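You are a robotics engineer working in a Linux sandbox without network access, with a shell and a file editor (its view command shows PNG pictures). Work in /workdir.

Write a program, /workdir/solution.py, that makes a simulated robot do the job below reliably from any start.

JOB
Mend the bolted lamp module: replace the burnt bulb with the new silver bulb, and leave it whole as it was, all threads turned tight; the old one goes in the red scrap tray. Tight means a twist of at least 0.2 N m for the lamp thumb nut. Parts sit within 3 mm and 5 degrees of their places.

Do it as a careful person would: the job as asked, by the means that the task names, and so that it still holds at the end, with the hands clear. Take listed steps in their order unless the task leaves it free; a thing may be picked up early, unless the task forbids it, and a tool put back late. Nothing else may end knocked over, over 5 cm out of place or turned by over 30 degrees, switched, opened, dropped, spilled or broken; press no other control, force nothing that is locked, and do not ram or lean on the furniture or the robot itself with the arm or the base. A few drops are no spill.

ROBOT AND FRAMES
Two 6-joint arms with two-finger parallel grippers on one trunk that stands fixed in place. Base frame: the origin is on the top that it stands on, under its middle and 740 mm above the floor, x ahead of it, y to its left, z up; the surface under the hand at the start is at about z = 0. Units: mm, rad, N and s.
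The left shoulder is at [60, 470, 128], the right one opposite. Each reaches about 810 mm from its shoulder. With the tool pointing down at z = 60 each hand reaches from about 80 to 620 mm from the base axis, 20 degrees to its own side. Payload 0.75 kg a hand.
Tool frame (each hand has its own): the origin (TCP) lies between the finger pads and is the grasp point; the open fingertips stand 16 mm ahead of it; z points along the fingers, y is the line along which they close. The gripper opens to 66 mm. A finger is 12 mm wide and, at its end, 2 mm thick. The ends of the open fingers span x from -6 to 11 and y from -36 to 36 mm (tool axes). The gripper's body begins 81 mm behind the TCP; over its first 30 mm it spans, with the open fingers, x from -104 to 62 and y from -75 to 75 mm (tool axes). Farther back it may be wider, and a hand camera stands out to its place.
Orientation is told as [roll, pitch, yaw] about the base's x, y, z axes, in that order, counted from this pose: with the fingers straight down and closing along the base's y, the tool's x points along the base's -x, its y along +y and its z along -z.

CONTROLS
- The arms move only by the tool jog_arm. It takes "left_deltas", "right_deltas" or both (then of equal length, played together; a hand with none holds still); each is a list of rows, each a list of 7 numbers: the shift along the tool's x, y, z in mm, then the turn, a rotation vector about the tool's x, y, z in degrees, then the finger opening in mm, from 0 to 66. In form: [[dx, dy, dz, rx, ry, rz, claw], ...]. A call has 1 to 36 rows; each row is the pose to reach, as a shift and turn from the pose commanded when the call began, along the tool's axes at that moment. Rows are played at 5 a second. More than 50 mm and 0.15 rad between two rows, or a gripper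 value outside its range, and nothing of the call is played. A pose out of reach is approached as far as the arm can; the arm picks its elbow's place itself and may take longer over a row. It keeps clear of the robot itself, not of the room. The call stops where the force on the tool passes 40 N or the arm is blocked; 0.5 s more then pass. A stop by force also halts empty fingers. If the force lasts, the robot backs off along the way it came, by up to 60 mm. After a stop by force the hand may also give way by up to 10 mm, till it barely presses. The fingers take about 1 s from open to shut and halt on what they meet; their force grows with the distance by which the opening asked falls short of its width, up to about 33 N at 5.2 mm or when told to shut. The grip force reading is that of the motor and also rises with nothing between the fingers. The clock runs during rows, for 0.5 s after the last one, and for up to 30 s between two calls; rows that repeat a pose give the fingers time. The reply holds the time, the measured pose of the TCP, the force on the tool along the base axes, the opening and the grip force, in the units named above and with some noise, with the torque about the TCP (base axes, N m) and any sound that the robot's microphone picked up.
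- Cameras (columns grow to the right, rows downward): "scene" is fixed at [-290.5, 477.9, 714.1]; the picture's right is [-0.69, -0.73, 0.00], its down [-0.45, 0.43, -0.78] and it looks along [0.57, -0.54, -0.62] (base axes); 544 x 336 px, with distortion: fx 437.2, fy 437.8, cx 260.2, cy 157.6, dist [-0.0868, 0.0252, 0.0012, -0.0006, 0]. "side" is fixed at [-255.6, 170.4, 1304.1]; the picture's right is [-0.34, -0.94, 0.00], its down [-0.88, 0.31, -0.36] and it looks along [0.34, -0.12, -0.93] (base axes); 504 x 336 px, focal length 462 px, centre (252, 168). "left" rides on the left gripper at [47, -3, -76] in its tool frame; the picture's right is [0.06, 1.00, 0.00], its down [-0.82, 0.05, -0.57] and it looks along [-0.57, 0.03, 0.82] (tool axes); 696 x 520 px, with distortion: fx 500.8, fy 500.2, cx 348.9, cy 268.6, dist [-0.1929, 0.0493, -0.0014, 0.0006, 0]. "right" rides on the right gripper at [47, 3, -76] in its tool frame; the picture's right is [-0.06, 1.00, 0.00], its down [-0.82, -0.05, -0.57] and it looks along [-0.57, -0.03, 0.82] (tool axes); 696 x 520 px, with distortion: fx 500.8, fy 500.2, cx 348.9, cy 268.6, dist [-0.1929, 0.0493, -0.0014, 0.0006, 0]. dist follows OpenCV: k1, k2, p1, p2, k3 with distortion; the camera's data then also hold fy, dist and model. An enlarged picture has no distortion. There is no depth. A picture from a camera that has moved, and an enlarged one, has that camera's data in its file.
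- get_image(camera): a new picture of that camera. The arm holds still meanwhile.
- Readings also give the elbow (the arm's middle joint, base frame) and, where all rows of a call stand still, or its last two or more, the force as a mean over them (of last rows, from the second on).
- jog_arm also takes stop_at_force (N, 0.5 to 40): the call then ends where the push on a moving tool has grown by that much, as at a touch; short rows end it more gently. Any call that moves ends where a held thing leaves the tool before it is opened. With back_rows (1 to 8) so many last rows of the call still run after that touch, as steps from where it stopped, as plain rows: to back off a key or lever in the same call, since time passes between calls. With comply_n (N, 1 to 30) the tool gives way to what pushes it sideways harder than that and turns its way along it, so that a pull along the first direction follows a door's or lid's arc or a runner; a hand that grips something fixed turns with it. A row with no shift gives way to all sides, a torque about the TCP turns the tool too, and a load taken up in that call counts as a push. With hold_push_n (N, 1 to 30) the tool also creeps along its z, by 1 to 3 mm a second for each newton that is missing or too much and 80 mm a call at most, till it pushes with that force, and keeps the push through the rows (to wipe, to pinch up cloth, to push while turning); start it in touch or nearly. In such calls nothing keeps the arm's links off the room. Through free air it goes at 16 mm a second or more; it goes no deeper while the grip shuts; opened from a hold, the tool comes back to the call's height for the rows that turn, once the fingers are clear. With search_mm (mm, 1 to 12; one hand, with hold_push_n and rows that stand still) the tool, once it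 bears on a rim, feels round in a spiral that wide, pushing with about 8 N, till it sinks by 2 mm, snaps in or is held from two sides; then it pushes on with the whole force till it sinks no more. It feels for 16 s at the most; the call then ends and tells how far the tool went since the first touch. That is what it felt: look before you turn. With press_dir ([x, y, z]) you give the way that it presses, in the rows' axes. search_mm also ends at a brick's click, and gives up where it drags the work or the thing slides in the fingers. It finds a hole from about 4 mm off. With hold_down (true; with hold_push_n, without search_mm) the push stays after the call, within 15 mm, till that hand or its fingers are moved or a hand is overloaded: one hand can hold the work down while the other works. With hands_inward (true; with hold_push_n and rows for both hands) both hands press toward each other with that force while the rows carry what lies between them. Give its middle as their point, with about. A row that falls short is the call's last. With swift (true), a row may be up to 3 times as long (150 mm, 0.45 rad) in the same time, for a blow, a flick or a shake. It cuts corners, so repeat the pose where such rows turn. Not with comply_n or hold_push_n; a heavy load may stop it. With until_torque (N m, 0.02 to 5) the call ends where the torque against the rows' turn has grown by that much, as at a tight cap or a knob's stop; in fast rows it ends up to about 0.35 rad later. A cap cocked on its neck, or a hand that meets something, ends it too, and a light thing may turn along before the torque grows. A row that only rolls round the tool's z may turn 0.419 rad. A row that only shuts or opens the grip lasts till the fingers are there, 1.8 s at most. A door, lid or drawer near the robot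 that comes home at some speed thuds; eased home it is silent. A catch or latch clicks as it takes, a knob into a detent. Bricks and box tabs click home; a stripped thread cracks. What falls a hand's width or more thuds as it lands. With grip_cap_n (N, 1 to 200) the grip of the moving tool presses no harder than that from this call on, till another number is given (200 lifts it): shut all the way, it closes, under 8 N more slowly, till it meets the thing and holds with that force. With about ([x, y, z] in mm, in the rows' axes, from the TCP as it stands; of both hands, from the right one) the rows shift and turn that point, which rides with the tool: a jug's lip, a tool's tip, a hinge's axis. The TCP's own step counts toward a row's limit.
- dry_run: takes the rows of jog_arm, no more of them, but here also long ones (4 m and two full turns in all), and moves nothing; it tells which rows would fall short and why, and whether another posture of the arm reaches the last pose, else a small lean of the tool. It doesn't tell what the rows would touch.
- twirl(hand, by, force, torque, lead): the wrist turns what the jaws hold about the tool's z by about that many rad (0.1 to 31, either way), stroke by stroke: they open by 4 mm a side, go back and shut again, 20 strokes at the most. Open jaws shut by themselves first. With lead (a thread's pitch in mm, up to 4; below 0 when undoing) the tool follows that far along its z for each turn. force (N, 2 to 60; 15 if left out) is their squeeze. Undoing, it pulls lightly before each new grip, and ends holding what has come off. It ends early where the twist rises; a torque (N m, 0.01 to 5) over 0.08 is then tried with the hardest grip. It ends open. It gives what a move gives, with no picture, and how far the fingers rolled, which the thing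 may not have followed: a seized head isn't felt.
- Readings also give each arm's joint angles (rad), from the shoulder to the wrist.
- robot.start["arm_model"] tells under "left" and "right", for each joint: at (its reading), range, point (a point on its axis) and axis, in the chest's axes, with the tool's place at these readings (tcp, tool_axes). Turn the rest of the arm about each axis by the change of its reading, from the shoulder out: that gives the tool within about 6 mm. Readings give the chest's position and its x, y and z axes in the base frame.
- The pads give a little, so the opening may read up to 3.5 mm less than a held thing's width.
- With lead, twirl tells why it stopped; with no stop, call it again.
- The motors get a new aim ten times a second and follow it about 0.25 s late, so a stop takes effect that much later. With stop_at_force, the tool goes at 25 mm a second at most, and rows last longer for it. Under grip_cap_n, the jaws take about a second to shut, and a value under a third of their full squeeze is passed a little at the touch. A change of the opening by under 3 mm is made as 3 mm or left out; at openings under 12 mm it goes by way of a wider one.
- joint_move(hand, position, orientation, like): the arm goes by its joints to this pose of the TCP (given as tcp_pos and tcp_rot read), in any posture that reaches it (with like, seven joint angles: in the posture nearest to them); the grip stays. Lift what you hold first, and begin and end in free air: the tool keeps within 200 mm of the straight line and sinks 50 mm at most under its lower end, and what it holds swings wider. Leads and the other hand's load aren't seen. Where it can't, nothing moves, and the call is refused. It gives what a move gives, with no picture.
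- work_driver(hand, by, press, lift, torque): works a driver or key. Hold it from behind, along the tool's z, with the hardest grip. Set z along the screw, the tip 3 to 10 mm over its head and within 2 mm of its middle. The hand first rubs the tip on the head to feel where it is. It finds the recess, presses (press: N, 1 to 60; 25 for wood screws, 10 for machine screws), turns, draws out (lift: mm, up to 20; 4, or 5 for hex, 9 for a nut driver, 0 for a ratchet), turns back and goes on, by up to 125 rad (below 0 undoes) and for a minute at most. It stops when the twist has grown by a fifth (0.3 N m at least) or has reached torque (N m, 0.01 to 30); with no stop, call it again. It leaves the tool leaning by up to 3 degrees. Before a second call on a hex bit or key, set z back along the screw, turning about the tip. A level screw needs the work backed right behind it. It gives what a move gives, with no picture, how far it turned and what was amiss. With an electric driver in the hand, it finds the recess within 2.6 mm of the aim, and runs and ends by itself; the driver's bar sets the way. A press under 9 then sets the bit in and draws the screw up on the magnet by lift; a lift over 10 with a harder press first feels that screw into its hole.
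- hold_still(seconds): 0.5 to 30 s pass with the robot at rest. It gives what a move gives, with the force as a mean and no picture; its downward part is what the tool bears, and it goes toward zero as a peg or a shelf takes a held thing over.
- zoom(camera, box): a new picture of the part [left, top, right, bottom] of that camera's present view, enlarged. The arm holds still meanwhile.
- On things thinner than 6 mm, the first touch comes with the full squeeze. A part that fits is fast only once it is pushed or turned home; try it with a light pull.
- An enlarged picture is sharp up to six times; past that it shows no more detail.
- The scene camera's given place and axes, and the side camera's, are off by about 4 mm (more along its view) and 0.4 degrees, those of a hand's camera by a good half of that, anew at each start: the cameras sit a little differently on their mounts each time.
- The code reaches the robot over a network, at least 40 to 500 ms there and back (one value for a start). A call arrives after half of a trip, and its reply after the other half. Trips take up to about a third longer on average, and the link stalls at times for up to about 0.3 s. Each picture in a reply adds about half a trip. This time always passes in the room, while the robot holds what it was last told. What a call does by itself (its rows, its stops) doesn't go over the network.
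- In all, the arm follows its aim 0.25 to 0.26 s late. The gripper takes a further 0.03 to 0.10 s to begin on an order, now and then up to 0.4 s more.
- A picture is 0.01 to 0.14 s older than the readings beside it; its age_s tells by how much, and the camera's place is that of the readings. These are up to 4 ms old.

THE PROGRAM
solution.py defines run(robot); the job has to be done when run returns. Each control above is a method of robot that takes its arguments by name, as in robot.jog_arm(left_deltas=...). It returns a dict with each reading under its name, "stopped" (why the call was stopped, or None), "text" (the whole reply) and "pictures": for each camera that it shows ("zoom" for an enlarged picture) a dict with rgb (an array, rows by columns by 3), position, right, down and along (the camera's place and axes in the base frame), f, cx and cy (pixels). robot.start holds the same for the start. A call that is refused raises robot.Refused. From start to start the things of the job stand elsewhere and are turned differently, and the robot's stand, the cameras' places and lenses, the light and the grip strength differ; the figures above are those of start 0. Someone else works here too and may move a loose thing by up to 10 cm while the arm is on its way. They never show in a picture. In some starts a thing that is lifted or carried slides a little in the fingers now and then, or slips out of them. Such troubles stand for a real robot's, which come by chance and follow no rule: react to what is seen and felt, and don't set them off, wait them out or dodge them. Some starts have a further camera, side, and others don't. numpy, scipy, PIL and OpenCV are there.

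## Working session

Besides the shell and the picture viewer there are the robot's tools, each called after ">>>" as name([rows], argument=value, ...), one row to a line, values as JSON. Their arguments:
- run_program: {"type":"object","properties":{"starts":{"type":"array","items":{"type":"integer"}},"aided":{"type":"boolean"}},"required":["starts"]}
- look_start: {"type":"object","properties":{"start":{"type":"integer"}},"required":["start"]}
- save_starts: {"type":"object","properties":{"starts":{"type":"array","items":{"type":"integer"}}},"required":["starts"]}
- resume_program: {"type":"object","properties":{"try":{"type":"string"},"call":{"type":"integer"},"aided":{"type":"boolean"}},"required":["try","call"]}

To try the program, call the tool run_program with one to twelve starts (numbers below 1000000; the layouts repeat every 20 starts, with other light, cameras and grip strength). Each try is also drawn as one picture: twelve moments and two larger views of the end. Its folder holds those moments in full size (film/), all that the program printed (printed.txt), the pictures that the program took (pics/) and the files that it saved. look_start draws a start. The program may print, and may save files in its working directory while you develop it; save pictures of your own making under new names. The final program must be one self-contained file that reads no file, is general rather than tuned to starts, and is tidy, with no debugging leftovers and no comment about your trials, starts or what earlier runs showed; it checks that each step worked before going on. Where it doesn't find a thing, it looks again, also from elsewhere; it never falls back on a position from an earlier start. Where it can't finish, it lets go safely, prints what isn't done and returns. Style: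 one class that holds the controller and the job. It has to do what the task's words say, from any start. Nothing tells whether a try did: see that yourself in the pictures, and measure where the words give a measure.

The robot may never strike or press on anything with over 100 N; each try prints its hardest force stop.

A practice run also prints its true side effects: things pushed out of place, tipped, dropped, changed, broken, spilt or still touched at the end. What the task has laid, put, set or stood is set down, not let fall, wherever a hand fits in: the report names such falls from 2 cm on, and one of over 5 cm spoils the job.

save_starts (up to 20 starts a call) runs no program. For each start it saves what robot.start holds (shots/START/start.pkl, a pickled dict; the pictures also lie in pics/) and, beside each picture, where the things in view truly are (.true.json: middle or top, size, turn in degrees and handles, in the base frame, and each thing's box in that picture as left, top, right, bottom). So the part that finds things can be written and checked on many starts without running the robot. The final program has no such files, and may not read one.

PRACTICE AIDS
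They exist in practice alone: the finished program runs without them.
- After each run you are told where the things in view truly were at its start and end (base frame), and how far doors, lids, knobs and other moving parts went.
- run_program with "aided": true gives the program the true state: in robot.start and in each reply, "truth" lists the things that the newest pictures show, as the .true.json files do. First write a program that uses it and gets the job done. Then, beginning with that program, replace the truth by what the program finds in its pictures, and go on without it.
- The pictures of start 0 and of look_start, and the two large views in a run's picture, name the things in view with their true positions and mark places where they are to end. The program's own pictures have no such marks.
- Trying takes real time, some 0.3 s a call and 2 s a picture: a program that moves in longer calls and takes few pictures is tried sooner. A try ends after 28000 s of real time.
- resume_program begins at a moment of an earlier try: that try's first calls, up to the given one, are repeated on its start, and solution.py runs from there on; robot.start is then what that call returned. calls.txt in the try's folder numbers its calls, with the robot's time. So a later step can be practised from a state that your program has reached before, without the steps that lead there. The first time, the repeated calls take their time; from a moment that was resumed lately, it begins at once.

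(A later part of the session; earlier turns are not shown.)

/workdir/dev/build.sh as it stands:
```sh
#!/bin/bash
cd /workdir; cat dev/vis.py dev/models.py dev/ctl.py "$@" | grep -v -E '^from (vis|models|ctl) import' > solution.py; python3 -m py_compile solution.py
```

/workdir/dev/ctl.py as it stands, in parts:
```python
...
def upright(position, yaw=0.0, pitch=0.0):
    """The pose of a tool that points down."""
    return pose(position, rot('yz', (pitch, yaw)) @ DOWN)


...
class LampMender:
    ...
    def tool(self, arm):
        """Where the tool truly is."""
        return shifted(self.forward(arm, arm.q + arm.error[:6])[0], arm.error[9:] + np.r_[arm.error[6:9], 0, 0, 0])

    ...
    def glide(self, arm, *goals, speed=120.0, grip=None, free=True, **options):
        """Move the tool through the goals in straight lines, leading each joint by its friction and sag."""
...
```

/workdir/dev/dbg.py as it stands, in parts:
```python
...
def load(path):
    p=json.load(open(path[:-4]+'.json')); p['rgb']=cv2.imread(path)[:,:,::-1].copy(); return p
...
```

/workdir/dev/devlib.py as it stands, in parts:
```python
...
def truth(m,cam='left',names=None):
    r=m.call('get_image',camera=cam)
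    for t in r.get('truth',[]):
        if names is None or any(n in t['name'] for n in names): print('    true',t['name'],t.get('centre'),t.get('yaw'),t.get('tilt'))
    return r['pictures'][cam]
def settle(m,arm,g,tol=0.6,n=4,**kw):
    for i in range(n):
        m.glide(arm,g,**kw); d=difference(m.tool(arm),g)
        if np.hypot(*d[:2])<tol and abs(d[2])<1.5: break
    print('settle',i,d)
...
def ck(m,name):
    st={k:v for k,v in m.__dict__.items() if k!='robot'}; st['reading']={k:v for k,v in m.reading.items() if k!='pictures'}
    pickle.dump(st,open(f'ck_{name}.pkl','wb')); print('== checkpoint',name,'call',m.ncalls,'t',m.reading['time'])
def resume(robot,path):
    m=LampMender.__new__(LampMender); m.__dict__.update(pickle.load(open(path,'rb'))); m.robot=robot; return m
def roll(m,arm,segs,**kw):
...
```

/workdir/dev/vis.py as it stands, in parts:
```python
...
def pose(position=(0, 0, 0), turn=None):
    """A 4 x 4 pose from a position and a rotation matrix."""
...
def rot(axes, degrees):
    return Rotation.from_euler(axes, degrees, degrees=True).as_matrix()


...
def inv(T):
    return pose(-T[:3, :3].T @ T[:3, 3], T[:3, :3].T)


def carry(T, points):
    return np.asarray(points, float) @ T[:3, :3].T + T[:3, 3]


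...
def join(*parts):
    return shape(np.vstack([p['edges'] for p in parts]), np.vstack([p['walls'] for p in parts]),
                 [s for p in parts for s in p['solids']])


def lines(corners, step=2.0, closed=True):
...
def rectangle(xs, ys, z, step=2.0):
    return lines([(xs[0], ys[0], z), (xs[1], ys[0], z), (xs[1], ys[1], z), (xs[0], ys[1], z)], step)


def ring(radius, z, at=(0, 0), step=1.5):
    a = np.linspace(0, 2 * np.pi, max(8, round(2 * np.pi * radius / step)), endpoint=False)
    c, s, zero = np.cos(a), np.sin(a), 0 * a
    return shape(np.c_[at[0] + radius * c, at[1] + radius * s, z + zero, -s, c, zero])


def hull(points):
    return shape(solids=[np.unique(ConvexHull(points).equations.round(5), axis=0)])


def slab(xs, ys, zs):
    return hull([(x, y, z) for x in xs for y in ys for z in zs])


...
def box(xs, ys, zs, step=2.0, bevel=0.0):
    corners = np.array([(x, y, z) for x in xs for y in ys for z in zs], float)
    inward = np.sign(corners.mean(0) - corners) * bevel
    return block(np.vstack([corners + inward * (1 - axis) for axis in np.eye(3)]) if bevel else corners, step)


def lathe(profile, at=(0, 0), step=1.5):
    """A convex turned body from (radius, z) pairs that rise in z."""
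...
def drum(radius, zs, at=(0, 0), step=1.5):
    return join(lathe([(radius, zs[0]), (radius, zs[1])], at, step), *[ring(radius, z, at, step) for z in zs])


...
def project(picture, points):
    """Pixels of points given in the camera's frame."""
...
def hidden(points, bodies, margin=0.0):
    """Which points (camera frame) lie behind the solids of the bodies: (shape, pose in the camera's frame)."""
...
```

```bash
cd /workdir && cat > dev/models.py <<'EOF'
from vis import *

# ---------------------------------------------------------------- the things, in mm
# The module's frame lies on the table under its middle, y through the studs. A part's lies under its foot.

STUDS = (-42.0, 42.0)
STUD_TOP = 80.5


def plate(hole, tab, height):
    """The clamp or the shield: a plate with a middle hole, two stud holes and two tabs to hold it by."""
    return join(box((-26, 26), (-53, 53), (0, 2.7)), ring(hole, 2.7), *[ring(4.05, 2.7, (0, y)) for y in STUDS],
                *[box((x - 1, x + 1), (-tab, tab), (2.7, height)) for x in (-25, 25)])


BASE = join(
    box((-55, 55), (-85, 85), (0, 5.9), 3, 1.5),
    *[ring(4.2, 8.1, (x, y), 3) for x in (-43, 43) for y in (-73, 73)],
    lines([(-53.5, 45, 6), (-35.9, 45, 6), (-35.9, -45, 6), (-53.5, -45, 6)], 3, False),
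    box((-33, 33), (-55, 55), (5.7, 24), 3, 3), slab((-34.5, 34.5), (-26, 26), (6, 21)),
    box((-11.8, 11.8), (-68, -54), (8, 21.9), 3, 1.2), ring(21, 24),
    *[slab(*spans, (24, 30)) for side in ((-28, -25.5), (25.5, 28)) for spans in ((side, (-28, 28)), ((-28, 28), side))],
    *[join(drum(7.8, (24, 28.7), (0, y), 4), lathe([(3, 28.7), (3, 79.5), (2, STUD_TOP)], (0, y), 1),
           ring(2, STUD_TOP, (0, y), 0.8)) for y in STUDS])
SHIELD = join(plate(11.15, 17.8, 15),
              *[rectangle((-17.1, 17.1), (y - 1.05, y + 1.05), 2.7, 3) for y in (-26, -21, -16, 16, 21, 26)])
CLAMP = plate(21.6, 30, 17)
NUT = join(drum(12.7, (11.1, 22)), drum(6.9, (0, 11.1)), ring(3.15, 22, step=0.5))
SLEEVE = join(drum(7.5, (0, 32), step=1), ring(3.7, 32, step=0.7))
BULB = join(box((-25, 25), (-25, 25), (0, 5.5)), ring(20, 5.5, step=3),
            lathe([(20, 5.5), (19.5, 12.7), (17.4, 19.9), (14.2, 27.2), (7.9, 34.4)]),
            drum(8.5, (34.4, 55)), drum(2.9, (55, 58)))
TRAY = join(rectangle((-65, 65), (-65, 65), 0, 4), rectangle((-60, 60), (-60, 60), 4, 4),
            rectangle((-65, 65), (-65, 65), 35, 4), rectangle((-60, 60), (-60, 60), 35, 4), slab((-65, 65), (-65, 65), (0, 4)),
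            *[slab(*spans, (0, 35)) for side in ((-65, -60), (60, 65)) for spans in ((side, (-65, 65)), ((-65, 65), side))])
WHOLE=[(BASE,pose()),(SHIELD,pose((0,0,65))),(CLAMP,pose((0,0,30))),(BULB,pose((0,0,24)))]+[(NUT,pose((0,y,68))) for y in(-42,42)]+[(SLEEVE,pose((0,y,33))) for y in(-42,42)]


def fingers(gap):
    """Both fingers in the tool's frame: their outline near the tips, and their bulk."""
    parts = []
    for side in (-1, 1):
        def at(*points):
            return [(x, side * (y + gap / 2), z) for x, y, z in points]
        bump = [(16 + 11.5 * np.cos(a), y, -50 + 11.5 * np.sin(a)) for a in np.arange(12) * np.pi / 6 for y in (5.5, 27)]
        parts += [lines(at((8.6, -0.07, 16), (-1.4, -0.14, 16)), 1.0, False),
                  lines(at((-1.4, -0.14, 16), (-23.4, 6.04, -44)), 2.5, False),
                  lines(at((8.6, 1.29, 16), (17.15, 22.08, -29)), 2.5, False),
                  hull(at((8.4, 0.1, 15.8), (-1.2, 0.1, 15.8), (8.4, 1.1, 15.8), (-1.2, 1.1, 15.8), (16.9, 4.9, -29),
                          (16.9, 21.8, -29), (-29, 8, -60), (-29, 36, -60), (20, 8, -60), (20, 34, -60))),
                  hull(at(*bump, (20, 5.5, -75), (20, 45, -75), (0, 45, -60)))]
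    return join(*parts)
EOF
cat > dev/cov.py <<'EOF'
import sys,json,pickle,glob; sys.path.insert(0,'/workdir/dev')
from ctl import *
np.set_printoptions(precision=1,suppress=True,linewidth=200)
for s in range(20):
    T={}
    for f in glob.glob(f'/workdir/shots/{s}/pics/*.true.json'):
        for t in json.load(open(f))['things']:
            if 'centre' in t: T[t['name']]=t
    g=lambda n:(T[n]['centre'][:2],T[n]['yaw']) if n in T else None
    lf=g('lamp module leaflet'); b=g('new silver bulb')
    out=''
    if lf and b:
        R=rot('z',lf[1])[:2,:2]; out=R.T@(np.array(b[0])-lf[0])
    print(s,g('heat shield'),'bulb',b,'leaf',lf,'bulb in leaflet frame (along, depth)',out)
st=pickle.load(open('/workdir/shots/0/start.pkl','rb')); pic=st['pictures']['left']
mount=pose((47,-3,-76),np.array([[.06,1,0],[-.82,.05,-.57],[-.57,.03,.82]]).T)
xs,ys=np.arange(40,460,10),np.arange(0,460,10); G=np.array([(x,y,20) for x in xs for y in ys],float); F=fingers(66)
def cover(x,y,z,yaw,p):
    C=upright((x,y,z),yaw,p)@mount; P=carry(inv(C),G); px=project(pic,P)
    ok=(P[:,2]>0)&(px>0).all(1)&(px<(696,520)).all(1)&~hidden(P,[(F,inv(mount))],1)&(np.hypot(P[:,0],P[:,1])<P[:,2])
    return ok.reshape(len(xs),len(ys))
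for v in [(200,130,270,0,-25),(200,130,270,0,25),(230,130,270,0,0)]:
    c=cover(*v); print(v); print('\n'.join(''.join('#' if q else '.' for q in r) for r in c[::2]))
EOF
python3 dev/cov.py
```

```text
0 ([250.0, 50.0], -90.0) bulb ([193.0, 210.0], -50.0) leaf ([522.0, 135.0], -89.0) bulb in leaflet frame (along, depth) [ -80.7 -327.6]
1 ([250.0, 50.0], -90.0) bulb ([183.0, 210.0], -51.0) leaf ([464.0, 72.0], -81.0) bulb in leaflet frame (along, depth) [-180.3 -256. ]
2 ([150.0, 100.0], -90.0) bulb ([197.0, 258.0], -145.0) leaf ([387.0, 164.0], -96.0) bulb in leaflet frame (along, depth) [ -73.6 -198.8]
3 ([250.0, -50.0], -90.0) bulb ([128.0, 69.0], -150.0) leaf ([508.0, -76.0], -106.0) bulb in leaflet frame (along, depth) [ -34.6 -405.2]
4 ([150.0, 0.0], -90.0) bulb ([159.0, 174.0], 161.0) leaf ([446.0, 36.0], -94.0) bulb in leaflet frame (along, depth) [-117.6 -295.9]
5 ([150.0, 100.0], -90.0) bulb ([196.0, 240.0], 157.0) leaf ([389.0, 139.0], -104.0) bulb in leaflet frame (along, depth) [ -51.3 -211.7]
6 ([250.0, 50.0], -90.0) bulb ([310.0, 301.0], -90.0) leaf ([522.0, -22.0], -87.0) bulb in leaflet frame (along, depth) [-333.7 -194.8]
7 ([250.0, 0.0], -90.0) bulb ([369.0, 60.0], -122.0) leaf ([529.0, -66.0], -87.0) bulb in leaflet frame (along, depth) [-134.2 -153.2]
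8 ([200.0, 100.0], -90.0) bulb ([165.0, -34.0], 7.0) leaf ([412.0, 230.0], -85.0) bulb in leaflet frame (along, depth) [ 241.5 -269.1]
9 ([150.0, 50.0], -90.0) bulb ([91.0, 194.0], -24.0) leaf ([384.0, 15.0], -98.0) bulb in leaflet frame (along, depth) [-136.5 -315.1]
10 ([200.0, 50.0], -90.0) bulb ([276.0, 194.0], -163.0) leaf ([479.0, 2.0], -88.0) bulb in leaflet frame (along, depth) [-199.  -196.2]
11 ([250.0, -50.0], -90.0) bulb ([264.0, 127.0], -150.0) leaf ([509.0, -75.0], -88.0) bulb in leaflet frame (along, depth) [-210.4 -237.8]
12 ([200.0, 150.0], -90.0) bulb ([195.0, 403.0], -165.0) leaf ([399.0, 182.0], -102.0) bulb in leaflet frame (along, depth) [-173.8 -245.5]
13 ([100.0, 50.0], -90.0) bulb ([191.0, 192.0], -39.0) leaf ([381.0, -83.0], -80.0) bulb in leaflet frame (along, depth) [-303.8 -139.4]
14 ([150.0, 100.0], -90.0) bulb ([252.0, 313.0], -152.0) leaf ([423.0, 227.0], -90.0) bulb in leaflet frame (along, depth) [ -86. -171.]
15 ([150.0, 100.0], -90.0) bulb ([101.0, 254.0], -151.0) leaf ([383.0, -2.0], -91.0) bulb in leaflet frame (along, depth) [-251.  -286.4]
16 ([300.0, 0.0], -90.0) bulb ([346.0, 175.0], 129.0) leaf ([590.0, 96.0], -93.0) bulb in leaflet frame (along, depth) [ -66.1 -247.8]
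17 ([150.0, 100.0], -90.0) bulb ([174.0, 248.0], -119.0) leaf None bulb in leaflet frame (along, depth) 
18 ([250.0, 150.0], -90.0) bulb ([231.0, 305.0], -62.0) leaf ([537.0, 169.0], -88.0) bulb in leaflet frame (along, depth) [-146.6 -301.1]
19 ([300.0, 50.0], -90.0) bulb ([245.0, 222.0], -134.0) leaf ([536.0, -52.0], -80.0) bulb in leaflet frame (along, depth) [-320.4 -239. ]
(200, 130, 270, 0, -25)
..............................................
..............................................
..............................................
..............................................
..............................................
..............................................
..............................................
..............................................
..............................................
..............................................
..............................................
..............................................
.............................########.........
............##########################........
#######################################.......
#########################################.....
##########################################....
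###########################################...
#############################################.
##############################################
##############################################
(200, 130, 270, 0, 25)
....................................##........
......................#################.......
#######################################.......
#######################################.......
#######################################.......
########################################......
########################################......
....#####################....###########......
....#####################............###......
...######################.....................
...#######################....................
..#########################...................
.###########################..................
#############################.................
##############################................
##############################................
###############################...............
################################..............
#################################.............
##################################............
###################################...........
(230, 130, 270, 0, 0)
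..............................................
..............................................
..............................................
..............................................
..............................................
..............................................
..............................................
..............................................
..........................##########..........
#####################################.........
######################################........
#######################################.......
#######################################.......
########################################......
...######################...#############.....
...######################...........######....
...#######################....................
..#########################...................
.###########################..................
#############################.................
##############################................
```

```bash
cd /workdir && cat > dev/e10.py <<'EOF'
def run(robot):
    m=resume(robot,'/workdir/runs/009_start0/ck_off.pkl'); L=m.arms['left']
    c=m.module[:3,3]
    at=lambda x,y,z,yaw=0,pitch=0: upright((c[0]+x,c[1]+y,z),yaw,pitch)
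    def st(tag): 
        T=m.tool(L); print(tag,'t',round(m.reading['time'],1),'z',round(T[2,3],1),'yaw',round(np.degrees(np.arctan2(-T[1,0],-T[0,0])),1),'gap',L.gap,m.reading['left_grasp_force'],'F',m.reading['left_contact_force'],'M',m.reading['left_ft_torque'],m.reading.get('stopped'),m.reading.get('sound'))
    st('start')
    settle(m,L,at(0,42,108,80),tol=.5,speed=20); st('over')
    m.glide(L,at(0,42,96,80),speed=15,free=False); st('down'); truth(m,names=['nut'])
    z=98
    for k in range(10):
        if k: settle(m,L,at(0,42,z,80),tol=1.2,speed=50,grip=38,n=2)
        roll(m,L,[(0,0,1),(180,0,23)]); st(f'stroke {k}'); z-=.5
        if k%3==0: truth(m,names=['nut'])
        roll(m,L,[(0,38,1),(-180,38,23)])
    truth(m,names=['nut'])
    ck(m,'near')
    for k in range(3):
        settle(m,L,at(0,42,93,80),tol=1.2,speed=50,grip=38,n=2)
        roll(m,L,[(0,0,1)]); st('shut')
        for j in range(12):
            roll(m,L,[(15,0,5)]); st(f'  {k} {j}')
        truth(m,names=['nut'])
        roll(m,L,[(0,38,1),(-180,38,23)])
    print(m.reading['text'])
EOF
dev/build.sh dev/devlib.py dev/e10.py
```

```text
(no output)
```

>>> resume_program(try="009_start0", call=71, aided=true)

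```text
start 0: the program ran to its end; ended at 293 s after 90 calls; force stops 5, the hardest at 48 N; side effects: none; picture: runs/012_start0/film.png
truly, at the start (base frame, mm): new silver bulb middle [193.0, 210.0, 28.0], turned -50.0 degrees; bulb clamp middle [250.0, 50.0, 39.0], turned -90.0 degrees; heat shield middle [250.0, 50.0, 72.0], turned -90.0 degrees; spacer sleeve middle [250.0, 92.0, 49.0], turned -90.0 degrees; spacer sleeve middle [250.0, 8.0, 49.0], turned -90.0 degrees; lamp thumb nut middle [250.0, 92.0, 79.0], turned -90.0 degrees; lamp thumb nut middle [250.0, 8.0, 79.0], turned -90.0 degrees; burnt bulb middle [250.0, 50.0, 52.0], turned -90.0 degrees; red scrap tray top [270.0, -240.0, 4.0], turned -90.0 degrees; lamp module leaflet middle [522.0, 135.0, 133.0], turned -89.0 degrees; red scrap tray middle [270.0, -240.0, 18.0], turned -90.0 degrees
truly, at the end (base frame, mm): new silver bulb middle [193.0, 210.0, 28.0], turned -50.0 degrees; bulb clamp middle [250.0, 50.0, 39.0], turned -90.0 degrees; heat shield middle [251.0, 50.0, 73.0], turned -91.0 degrees; spacer sleeve middle [251.0, 92.0, 49.0], turned -90.0 degrees; lamp thumb nut middle [182.0, 46.0, 12.0], turned 36.0 degrees; lamp thumb nut middle [250.0, 8.0, 79.0], turned -89.0 degrees; burnt bulb middle [250.0, 50.0, 52.0], turned -90.0 degrees; red scrap tray top [270.0, -240.0, 4.0], turned -90.0 degrees; red scrap tray middle [270.0, -240.0, 18.0], turned -90.0 degrees; lamp module leaflet middle [522.0, 135.0, 133.0], turned -89.0 degrees
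.46, 0.03, 0.17] None None
  1 10 t 267.7 z 93.6 yaw -84.0 gap 5.4 32.8 F [-1.5, -0.2, -0.1] M [0.4, 0.08, 0.25] None None
  1 11 t 268.9 z 93.6 yaw -99.0 gap 5.2 33.1 F [-0.5, -1.1, -0.3] M [0.4, 0.01, 0.14] None None
    true lamp thumb nut [182.0, 46.0, 12.0] 36.0 90
    true lamp thumb nut [250.0, 8.0, 79.0] -89.0 0
settle 0 [-0.66 -0.06  0.94 -0.16  0.06 -0.06]
shut t 274.9 z 92.3 yaw 80.1 gap 5.2 32.9 F [-1.3, 2.2, -0.2] M [-0.13, 0.01, 0.04] None None
  2 0 t 276.1 z 92.4 yaw 66.1 gap 5.4 33.3 F [-3.1, 1.7, 0.4] M [-0.06, -0.18, 0.2] None None
  2 1 t 277.4 z 92.5 yaw 50.9 gap 5.2 32.9 F [0.2, -4.8, -0.3] M [0.28, -0.05, 0.22] None None
  2 2 t 278.6 z 92.5 yaw 36.3 gap 5.4 33.7 F [-1.8, 1.9, 0.4] M [-0.3, 0.01, 0.27] None None
  2 3 t 279.8 z 92.5 yaw 20.7 gap 5.4 33.4 F [-2.3, -0.5, 0.1] M [-0.05, -0.14, 0.17] None None
  2 4 t 281.2 z 92.4 yaw 6.1 gap 5.4 32.8 F [0.2, -2.7, 0.7] M [0.28, 0.18, 0.23] None None
  2 5 t 282.4 z 92.5 yaw -8.8 gap 5.4 33.2 F [0.6, -3.4, 2.4] M [0.3, 0.28, 0.2] None None
  2 6 t 283.7 z 92.5 yaw -23.8 gap 5.4 32.8 F [-3.3, 3.4, -1.0] M [0.32, 0.07, 0.16] None None
  2 7 t 284.9 z 92.7 yaw -38.9 gap 5.4 32.9 F [-1.3, -0.8, 0.3] M [0.3, 0.03, 0.19] None None
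  2 8 t 286.1 z 92.7 yaw -53.7 gap 5.2 32.4 F [-2.5, 1.5, 0.5] M [0.16, 0.14, 0.29] None None
  2 9 t 287.4 z 92.6 yaw -69.0 gap 5.2 32.7 F [0.2, -4.2, 0.2] M [0.19, -0.08, 0.14] None None
  2 10 t 288.6 z 92.8 yaw -83.9 gap 5.4 32.8 F [-2.6, 1.9, 0.2] M [0.01, -0.21, 0.21] None None
  2 11 t 290.0 z 92.8 yaw -99.2 gap 5.2 33.0 F [-3.1, 0.4, 0.2] M [-0.08, -0.3, 0.13] None None
    true lamp thumb nut [182.0, 46.0, 12.0] 36.0 90
    true lamp thumb nut [250.0, 8.0, 79.0] -89.0 0
time: 293.2
left_tcp_pos: [251.7, 88.9, 90.6]
left_tcp_rot: [-0.022, -0.014, 1.436]
left_contact_force: [-0.8, -1.8, -2.6]
left_ft_torque: [-0.16, -0.17, -0.07]
left_finger_gap: 38.2
left_grasp_force: 0.0
left_joint angles: [1.117, 0.3, 0.0, 1.634, -0.028, 1.206, 2.562]
left_elbow: [123.9, 339.0, 396.9]
right_tcp_pos: [248.6, -331.4, 252.9]
right_tcp_rot: [0.012, -0.007, 0.0]
right_contact_force: [-0.9, 0.5, 0.0]
right_ft_torque: [-0.01, 0.02, 0.01]
right_finger_gap: 66.0
right_grasp_force: 0.1
right_joint angles: [0.628, -0.417, 0.0, 1.901, 0.007, 1.648, 0.628]
right_elbow: [6.0, -508.9, 426.0]
left joints allow a turn about the tool's z of: [5.585, -0.349]
chest position: [0.0, -0.1, 128.0]
chest axes: [[1.0, 0.0, 0.0], [0.0, 1.0, 0.0], [0.0, 0.0, 1.0]]
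stops so far: 5, the hardest at 48 N
```

```bash
cd /workdir; cat runs/012_start0/printed.txt | cut -c1-200 | grep -v settle | head -70
```

```text
start t 138.7 z 108.0 yaw 79.3 gap 23.2 32.0 F [3.0, -7.8, 0.4] M [0.14, 0.08, 0.01] None None
over t 140.6 z 108.7 yaw 80.1 gap 23.2 31.8 F [-2.6, 5.3, -4.8] M [-0.33, -0.1, 0.02] None None
down t 143.0 z 105.4 yaw 80.0 gap 23.2 32.2 F [4.6, -6.7, 11.5] M [0.41, 0.33, -0.01] None None
    true lamp thumb nut [250.0, 89.0, 91.0] -77.0 5
    true lamp thumb nut [250.0, 8.0, 79.0] -90.0 0
stroke 0 t 145.8 z 106.3 yaw -99.8 gap 23.2 31.9 F [-1.0, 0.1, 7.4] M [0.14, 0.15, 0.06] None None
    true lamp thumb nut [250.0, 89.0, 92.0] 103.0 7
    true lamp thumb nut [250.0, 8.0, 79.0] -90.0 0
stroke 1 t 155.4 z 103.6 yaw -99.6 gap 0.0 25.4 F [-4.8, -3.3, 3.4] M [-0.26, -0.12, -0.01] None None
stroke 2 t 164.7 z 103.8 yaw -169.4 gap 0.0 26.8 F [0.7, -1.7, 0.6] M [0.27, 0.21, 0.02] None None
stroke 3 t 176.2 z 98.5 yaw -105.9 gap 0.0 27.0 F [1.4, -4.4, 1.4] M [0.21, 0.12, -0.02] None None
    true lamp thumb nut [182.0, 74.0, 74.0] -20.0 83
    true lamp thumb nut [250.0, 8.0, 79.0] -89.0 0
stroke 4 t 186.8 z 95.1 yaw -98.8 gap 5.4 32.6 F [-0.8, -2.3, 0.5] M [0.04, -0.1, 0.12] None None
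stroke 5 t 194.1 z 95.4 yaw -98.7 gap 5.4 33.1 F [-1.4, -0.1, 1.1] M [-0.06, -0.1, 0.16] None None
stroke 6 t 203.4 z 95.2 yaw -98.6 gap 5.6 33.1 F [-3.5, 5.6, 0.8] M [-0.01, -0.08, 0.15] None None
    true lamp thumb nut [182.0, 46.0, 12.0] 36.0 90
    true lamp thumb nut [250.0, 8.0, 79.0] -89.0 0
stroke 7 t 211.2 z 94.1 yaw -98.5 gap 5.6 32.5 F [0.3, -0.4, 0.2] M [0.3, 0.18, 0.24] None None
stroke 8 t 218.7 z 93.5 yaw -98.8 gap 5.4 32.7 F [-2.5, -1.5, 0.5] M [-0.24, -0.27, 0.11] None None
stroke 9 t 226.4 z 93.2 yaw -99.1 gap 5.2 32.9 F [-4.3, 4.0, 0.8] M [-0.12, -0.26, 0.17] None None
    true lamp thumb nut [182.0, 46.0, 12.0] 36.0 90
    true lamp thumb nut [250.0, 8.0, 79.0] -89.0 0
    true lamp thumb nut [182.0, 46.0, 12.0] 36.0 90
    true lamp thumb nut [250.0, 8.0, 79.0] -89.0 0
== checkpoint near call 113 t 229.5
shut t 232.6 z 93.6 yaw 79.9 gap 5.2 33.0 F [-3.2, 4.2, -0.1] M [-0.21, -0.2, -0.02] None None
  0 0 t 233.8 z 93.5 yaw 65.9 gap 5.4 33.1 F [2.0, -6.9, 3.1] M [0.39, -0.03, 0.22] None None
  0 1 t 235.1 z 93.5 yaw 50.8 gap 5.2 32.8 F [-1.2, 1.1, -0.3] M [0.25, -0.06, 0.17] None None
  0 2 t 236.5 z 93.5 yaw 35.9 gap 5.2 33.0 F [-2.8, 2.0, -1.0] M [-0.2, -0.28, 0.13] None None
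  0 3 t 237.7 z 93.3 yaw 20.9 gap 5.2 33.2 F [-2.8, 0.8, 0.7] M [-0.34, -0.09, 0.21] None None
  0 4 t 238.9 z 93.4 yaw 6.1 gap 5.4 32.5 F [-5.2, 4.5, 0.9] M [-0.34, -0.03, 0.26] None None
  0 5 t 240.2 z 93.5 yaw -9.3 gap 5.2 32.8 F [-6.7, 9.1, 0.1] M [-0.27, -0.29, 0.14] None None
  0 6 t 241.4 z 93.3 yaw -24.0 gap 5.2 33.2 F [-2.1, 0.2, 3.7] M [0.38, 0.27, 0.24] None None
  0 7 t 242.7 z 93.5 yaw -39.5 gap 5.2 33.4 F [-2.8, 3.3, 0.2] M [0.29, 0.09, 0.21] None None
  0 8 t 243.9 z 93.6 yaw -54.0 gap 5.4 32.9 F [-3.2, 5.3, 0.7] M [0.21, -0.07, 0.2] None None
  0 9 t 245.1 z 93.6 yaw -69.2 gap 5.2 32.9 F [-0.3, 1.7, 0.3] M [0.31, 0.0, 0.13] None None
  0 10 t 246.5 z 93.6 yaw -83.8 gap 5.2 33.2 F [-1.9, 1.2, 0.2] M [0.16, -0.07, 0.2] None None
  0 11 t 247.7 z 93.6 yaw -99.0 gap 5.2 33.1 F [-1.3, 0.0, 1.1] M [0.22, -0.11, 0.13] None None
    true lamp thumb nut [182.0, 46.0, 12.0] 36.0 90
    true lamp thumb nut [250.0, 8.0, 79.0] -89.0 0
shut t 253.9 z 93.4 yaw 79.9 gap 5.2 32.8 F [-1.8, 2.1, 0.6] M [-0.12, -0.1, -0.02] None None
  1 0 t 255.2 z 93.4 yaw 66.0 gap 5.2 32.8 F [-0.8, -1.4, 1.0] M [0.15, -0.16, 0.18] None None
  1 1 t 256.5 z 93.5 yaw 51.1 gap 5.2 32.9 F [-2.0, 1.2, 1.4] M [-0.28, -0.11, 0.2] None None
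  1 2 t 257.7 z 93.5 yaw 36.1 gap 5.4 32.9 F [-2.9, 3.0, -0.1] M [-0.36, -0.09, 0.3] None None
  1 3 t 259.0 z 93.5 yaw 20.7 gap 5.2 32.5 F [-4.0, 4.1, -0.2] M [-0.2, -0.28, 0.08] None None
  1 4 t 260.2 z 93.7 yaw 6.2 gap 5.4 32.6 F [-4.3, 4.8, 0.8] M [-0.37, -0.07, 0.3] None None
  1 5 t 261.5 z 93.7 yaw -9.2 gap 5.2 33.3 F [-2.7, 1.6, 2.6] M [0.21, 0.16, 0.22] None None
  1 6 t 262.7 z 93.7 yaw -23.9 gap 5.2 33.7 F [-3.7, 4.4, -0.1] M [0.01, -0.11, 0.18] None None
  1 7 t 264.0 z 93.5 yaw -39.3 gap 5.2 32.7 F [-3.5, 5.6, 0.0] M [0.04, -0.1, 0.18] None None
  1 8 t 265.2 z 93.5 yaw -54.1 gap 5.4 33.4 F [-1.0, -0.8, 0.1] M [0.35, 0.02, 0.22] None None
  1 9 t 266.4 z 93.6 yaw -69.4 gap 5.2 32.7 F [-0.5, -2.7, 0.6] M [0.46, 0.03, 0.17] None None
  1 10 t 267.7 z 93.6 yaw -84.0 gap 5.4 32.8 F [-1.5, -0.2, -0.1] M [0.4, 0.08, 0.25] None None
  1 11 t 268.9 z 93.6 yaw -99.0 gap 5.2 33.1 F [-0.5, -1.1, -0.3] M [0.4, 0.01, 0.14] None None
    true lamp thumb nut [182.0, 46.0, 12.0] 36.0 90
    true lamp thumb nut [250.0, 8.0, 79.0] -89.0 0
shut t 274.9 z 92.3 yaw 80.1 gap 5.2 32.9 F [-1.3, 2.2, -0.2] M [-0.13, 0.01, 0.04] None None
  2 0 t 276.1 z 92.4 yaw 66.1 gap 5.4 33.3 F [-3.1, 1.7, 0.4] M [-0.06, -0.18, 0.2] None None
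  2 1 t 277.4 z 92.5 yaw 50.9 gap 5.2 32.9 F [0.2, -4.8, -0.3] M [0.28, -0.05, 0.22] None None
  2 2 t 278.6 z 92.5 yaw 36.3 gap 5.4 33.7 F [-1.8, 1.9, 0.4] M [-0.3, 0.01, 0.27] None None
  2 3 t 279.8 z 92.5 yaw 20.7 gap 5.4 33.4 F [-2.3, -0.5, 0.1] M [-0.05, -0.14, 0.17] None None
  2 4 t 281.2 z 92.4 yaw 6.1 gap 5.4 32.8 F [0.2, -2.7, 0.7] M [0.28, 0.18, 0.23] None None
  2 5 t 282.4 z 92.5 yaw -8.8 gap 5.4 33.2 F [0.6, -3.4, 2.4] M [0.3, 0.28, 0.2] None None
  2 6 t 283.7 z 92.5 yaw -23.8 gap 5.4 32.8 F [-3.3, 3.4, -1.0] M [0.32, 0.07, 0.16] None None
  2 7 t 284.9 z 92.7 yaw -38.9 gap 5.4 32.9 F [-1.3, -0.8, 0.3] M [0.3, 0.03, 0.19] None None
  2 8 t 286.1 z 92.7 yaw -53.7 gap 5.2 32.4 F [-2.5, 1.5, 0.5] M [0.16, 0.14, 0.29] None None
  2 9 t 287.4 z 92.6 yaw -69.0 gap 5.2 32.7 F [0.2, -4.2, 0.2] M [0.19, -0.08, 0.14] None None
  2 10 t 288.6 z 92.8 yaw -83.9 gap 5.4 32.8 F [-2.6, 1.9, 0.2] M [0.01, -0.21, 0.21] None None
  2 11 t 290.0 z 92.8 yaw -99.2 gap 5.2 33.0 F [-3.1, 0.4, 0.2] M [-0.08, -0.3, 0.13] None None
    true lamp thumb nut [182.0, 46.0, 12.0] 36.0 90
```

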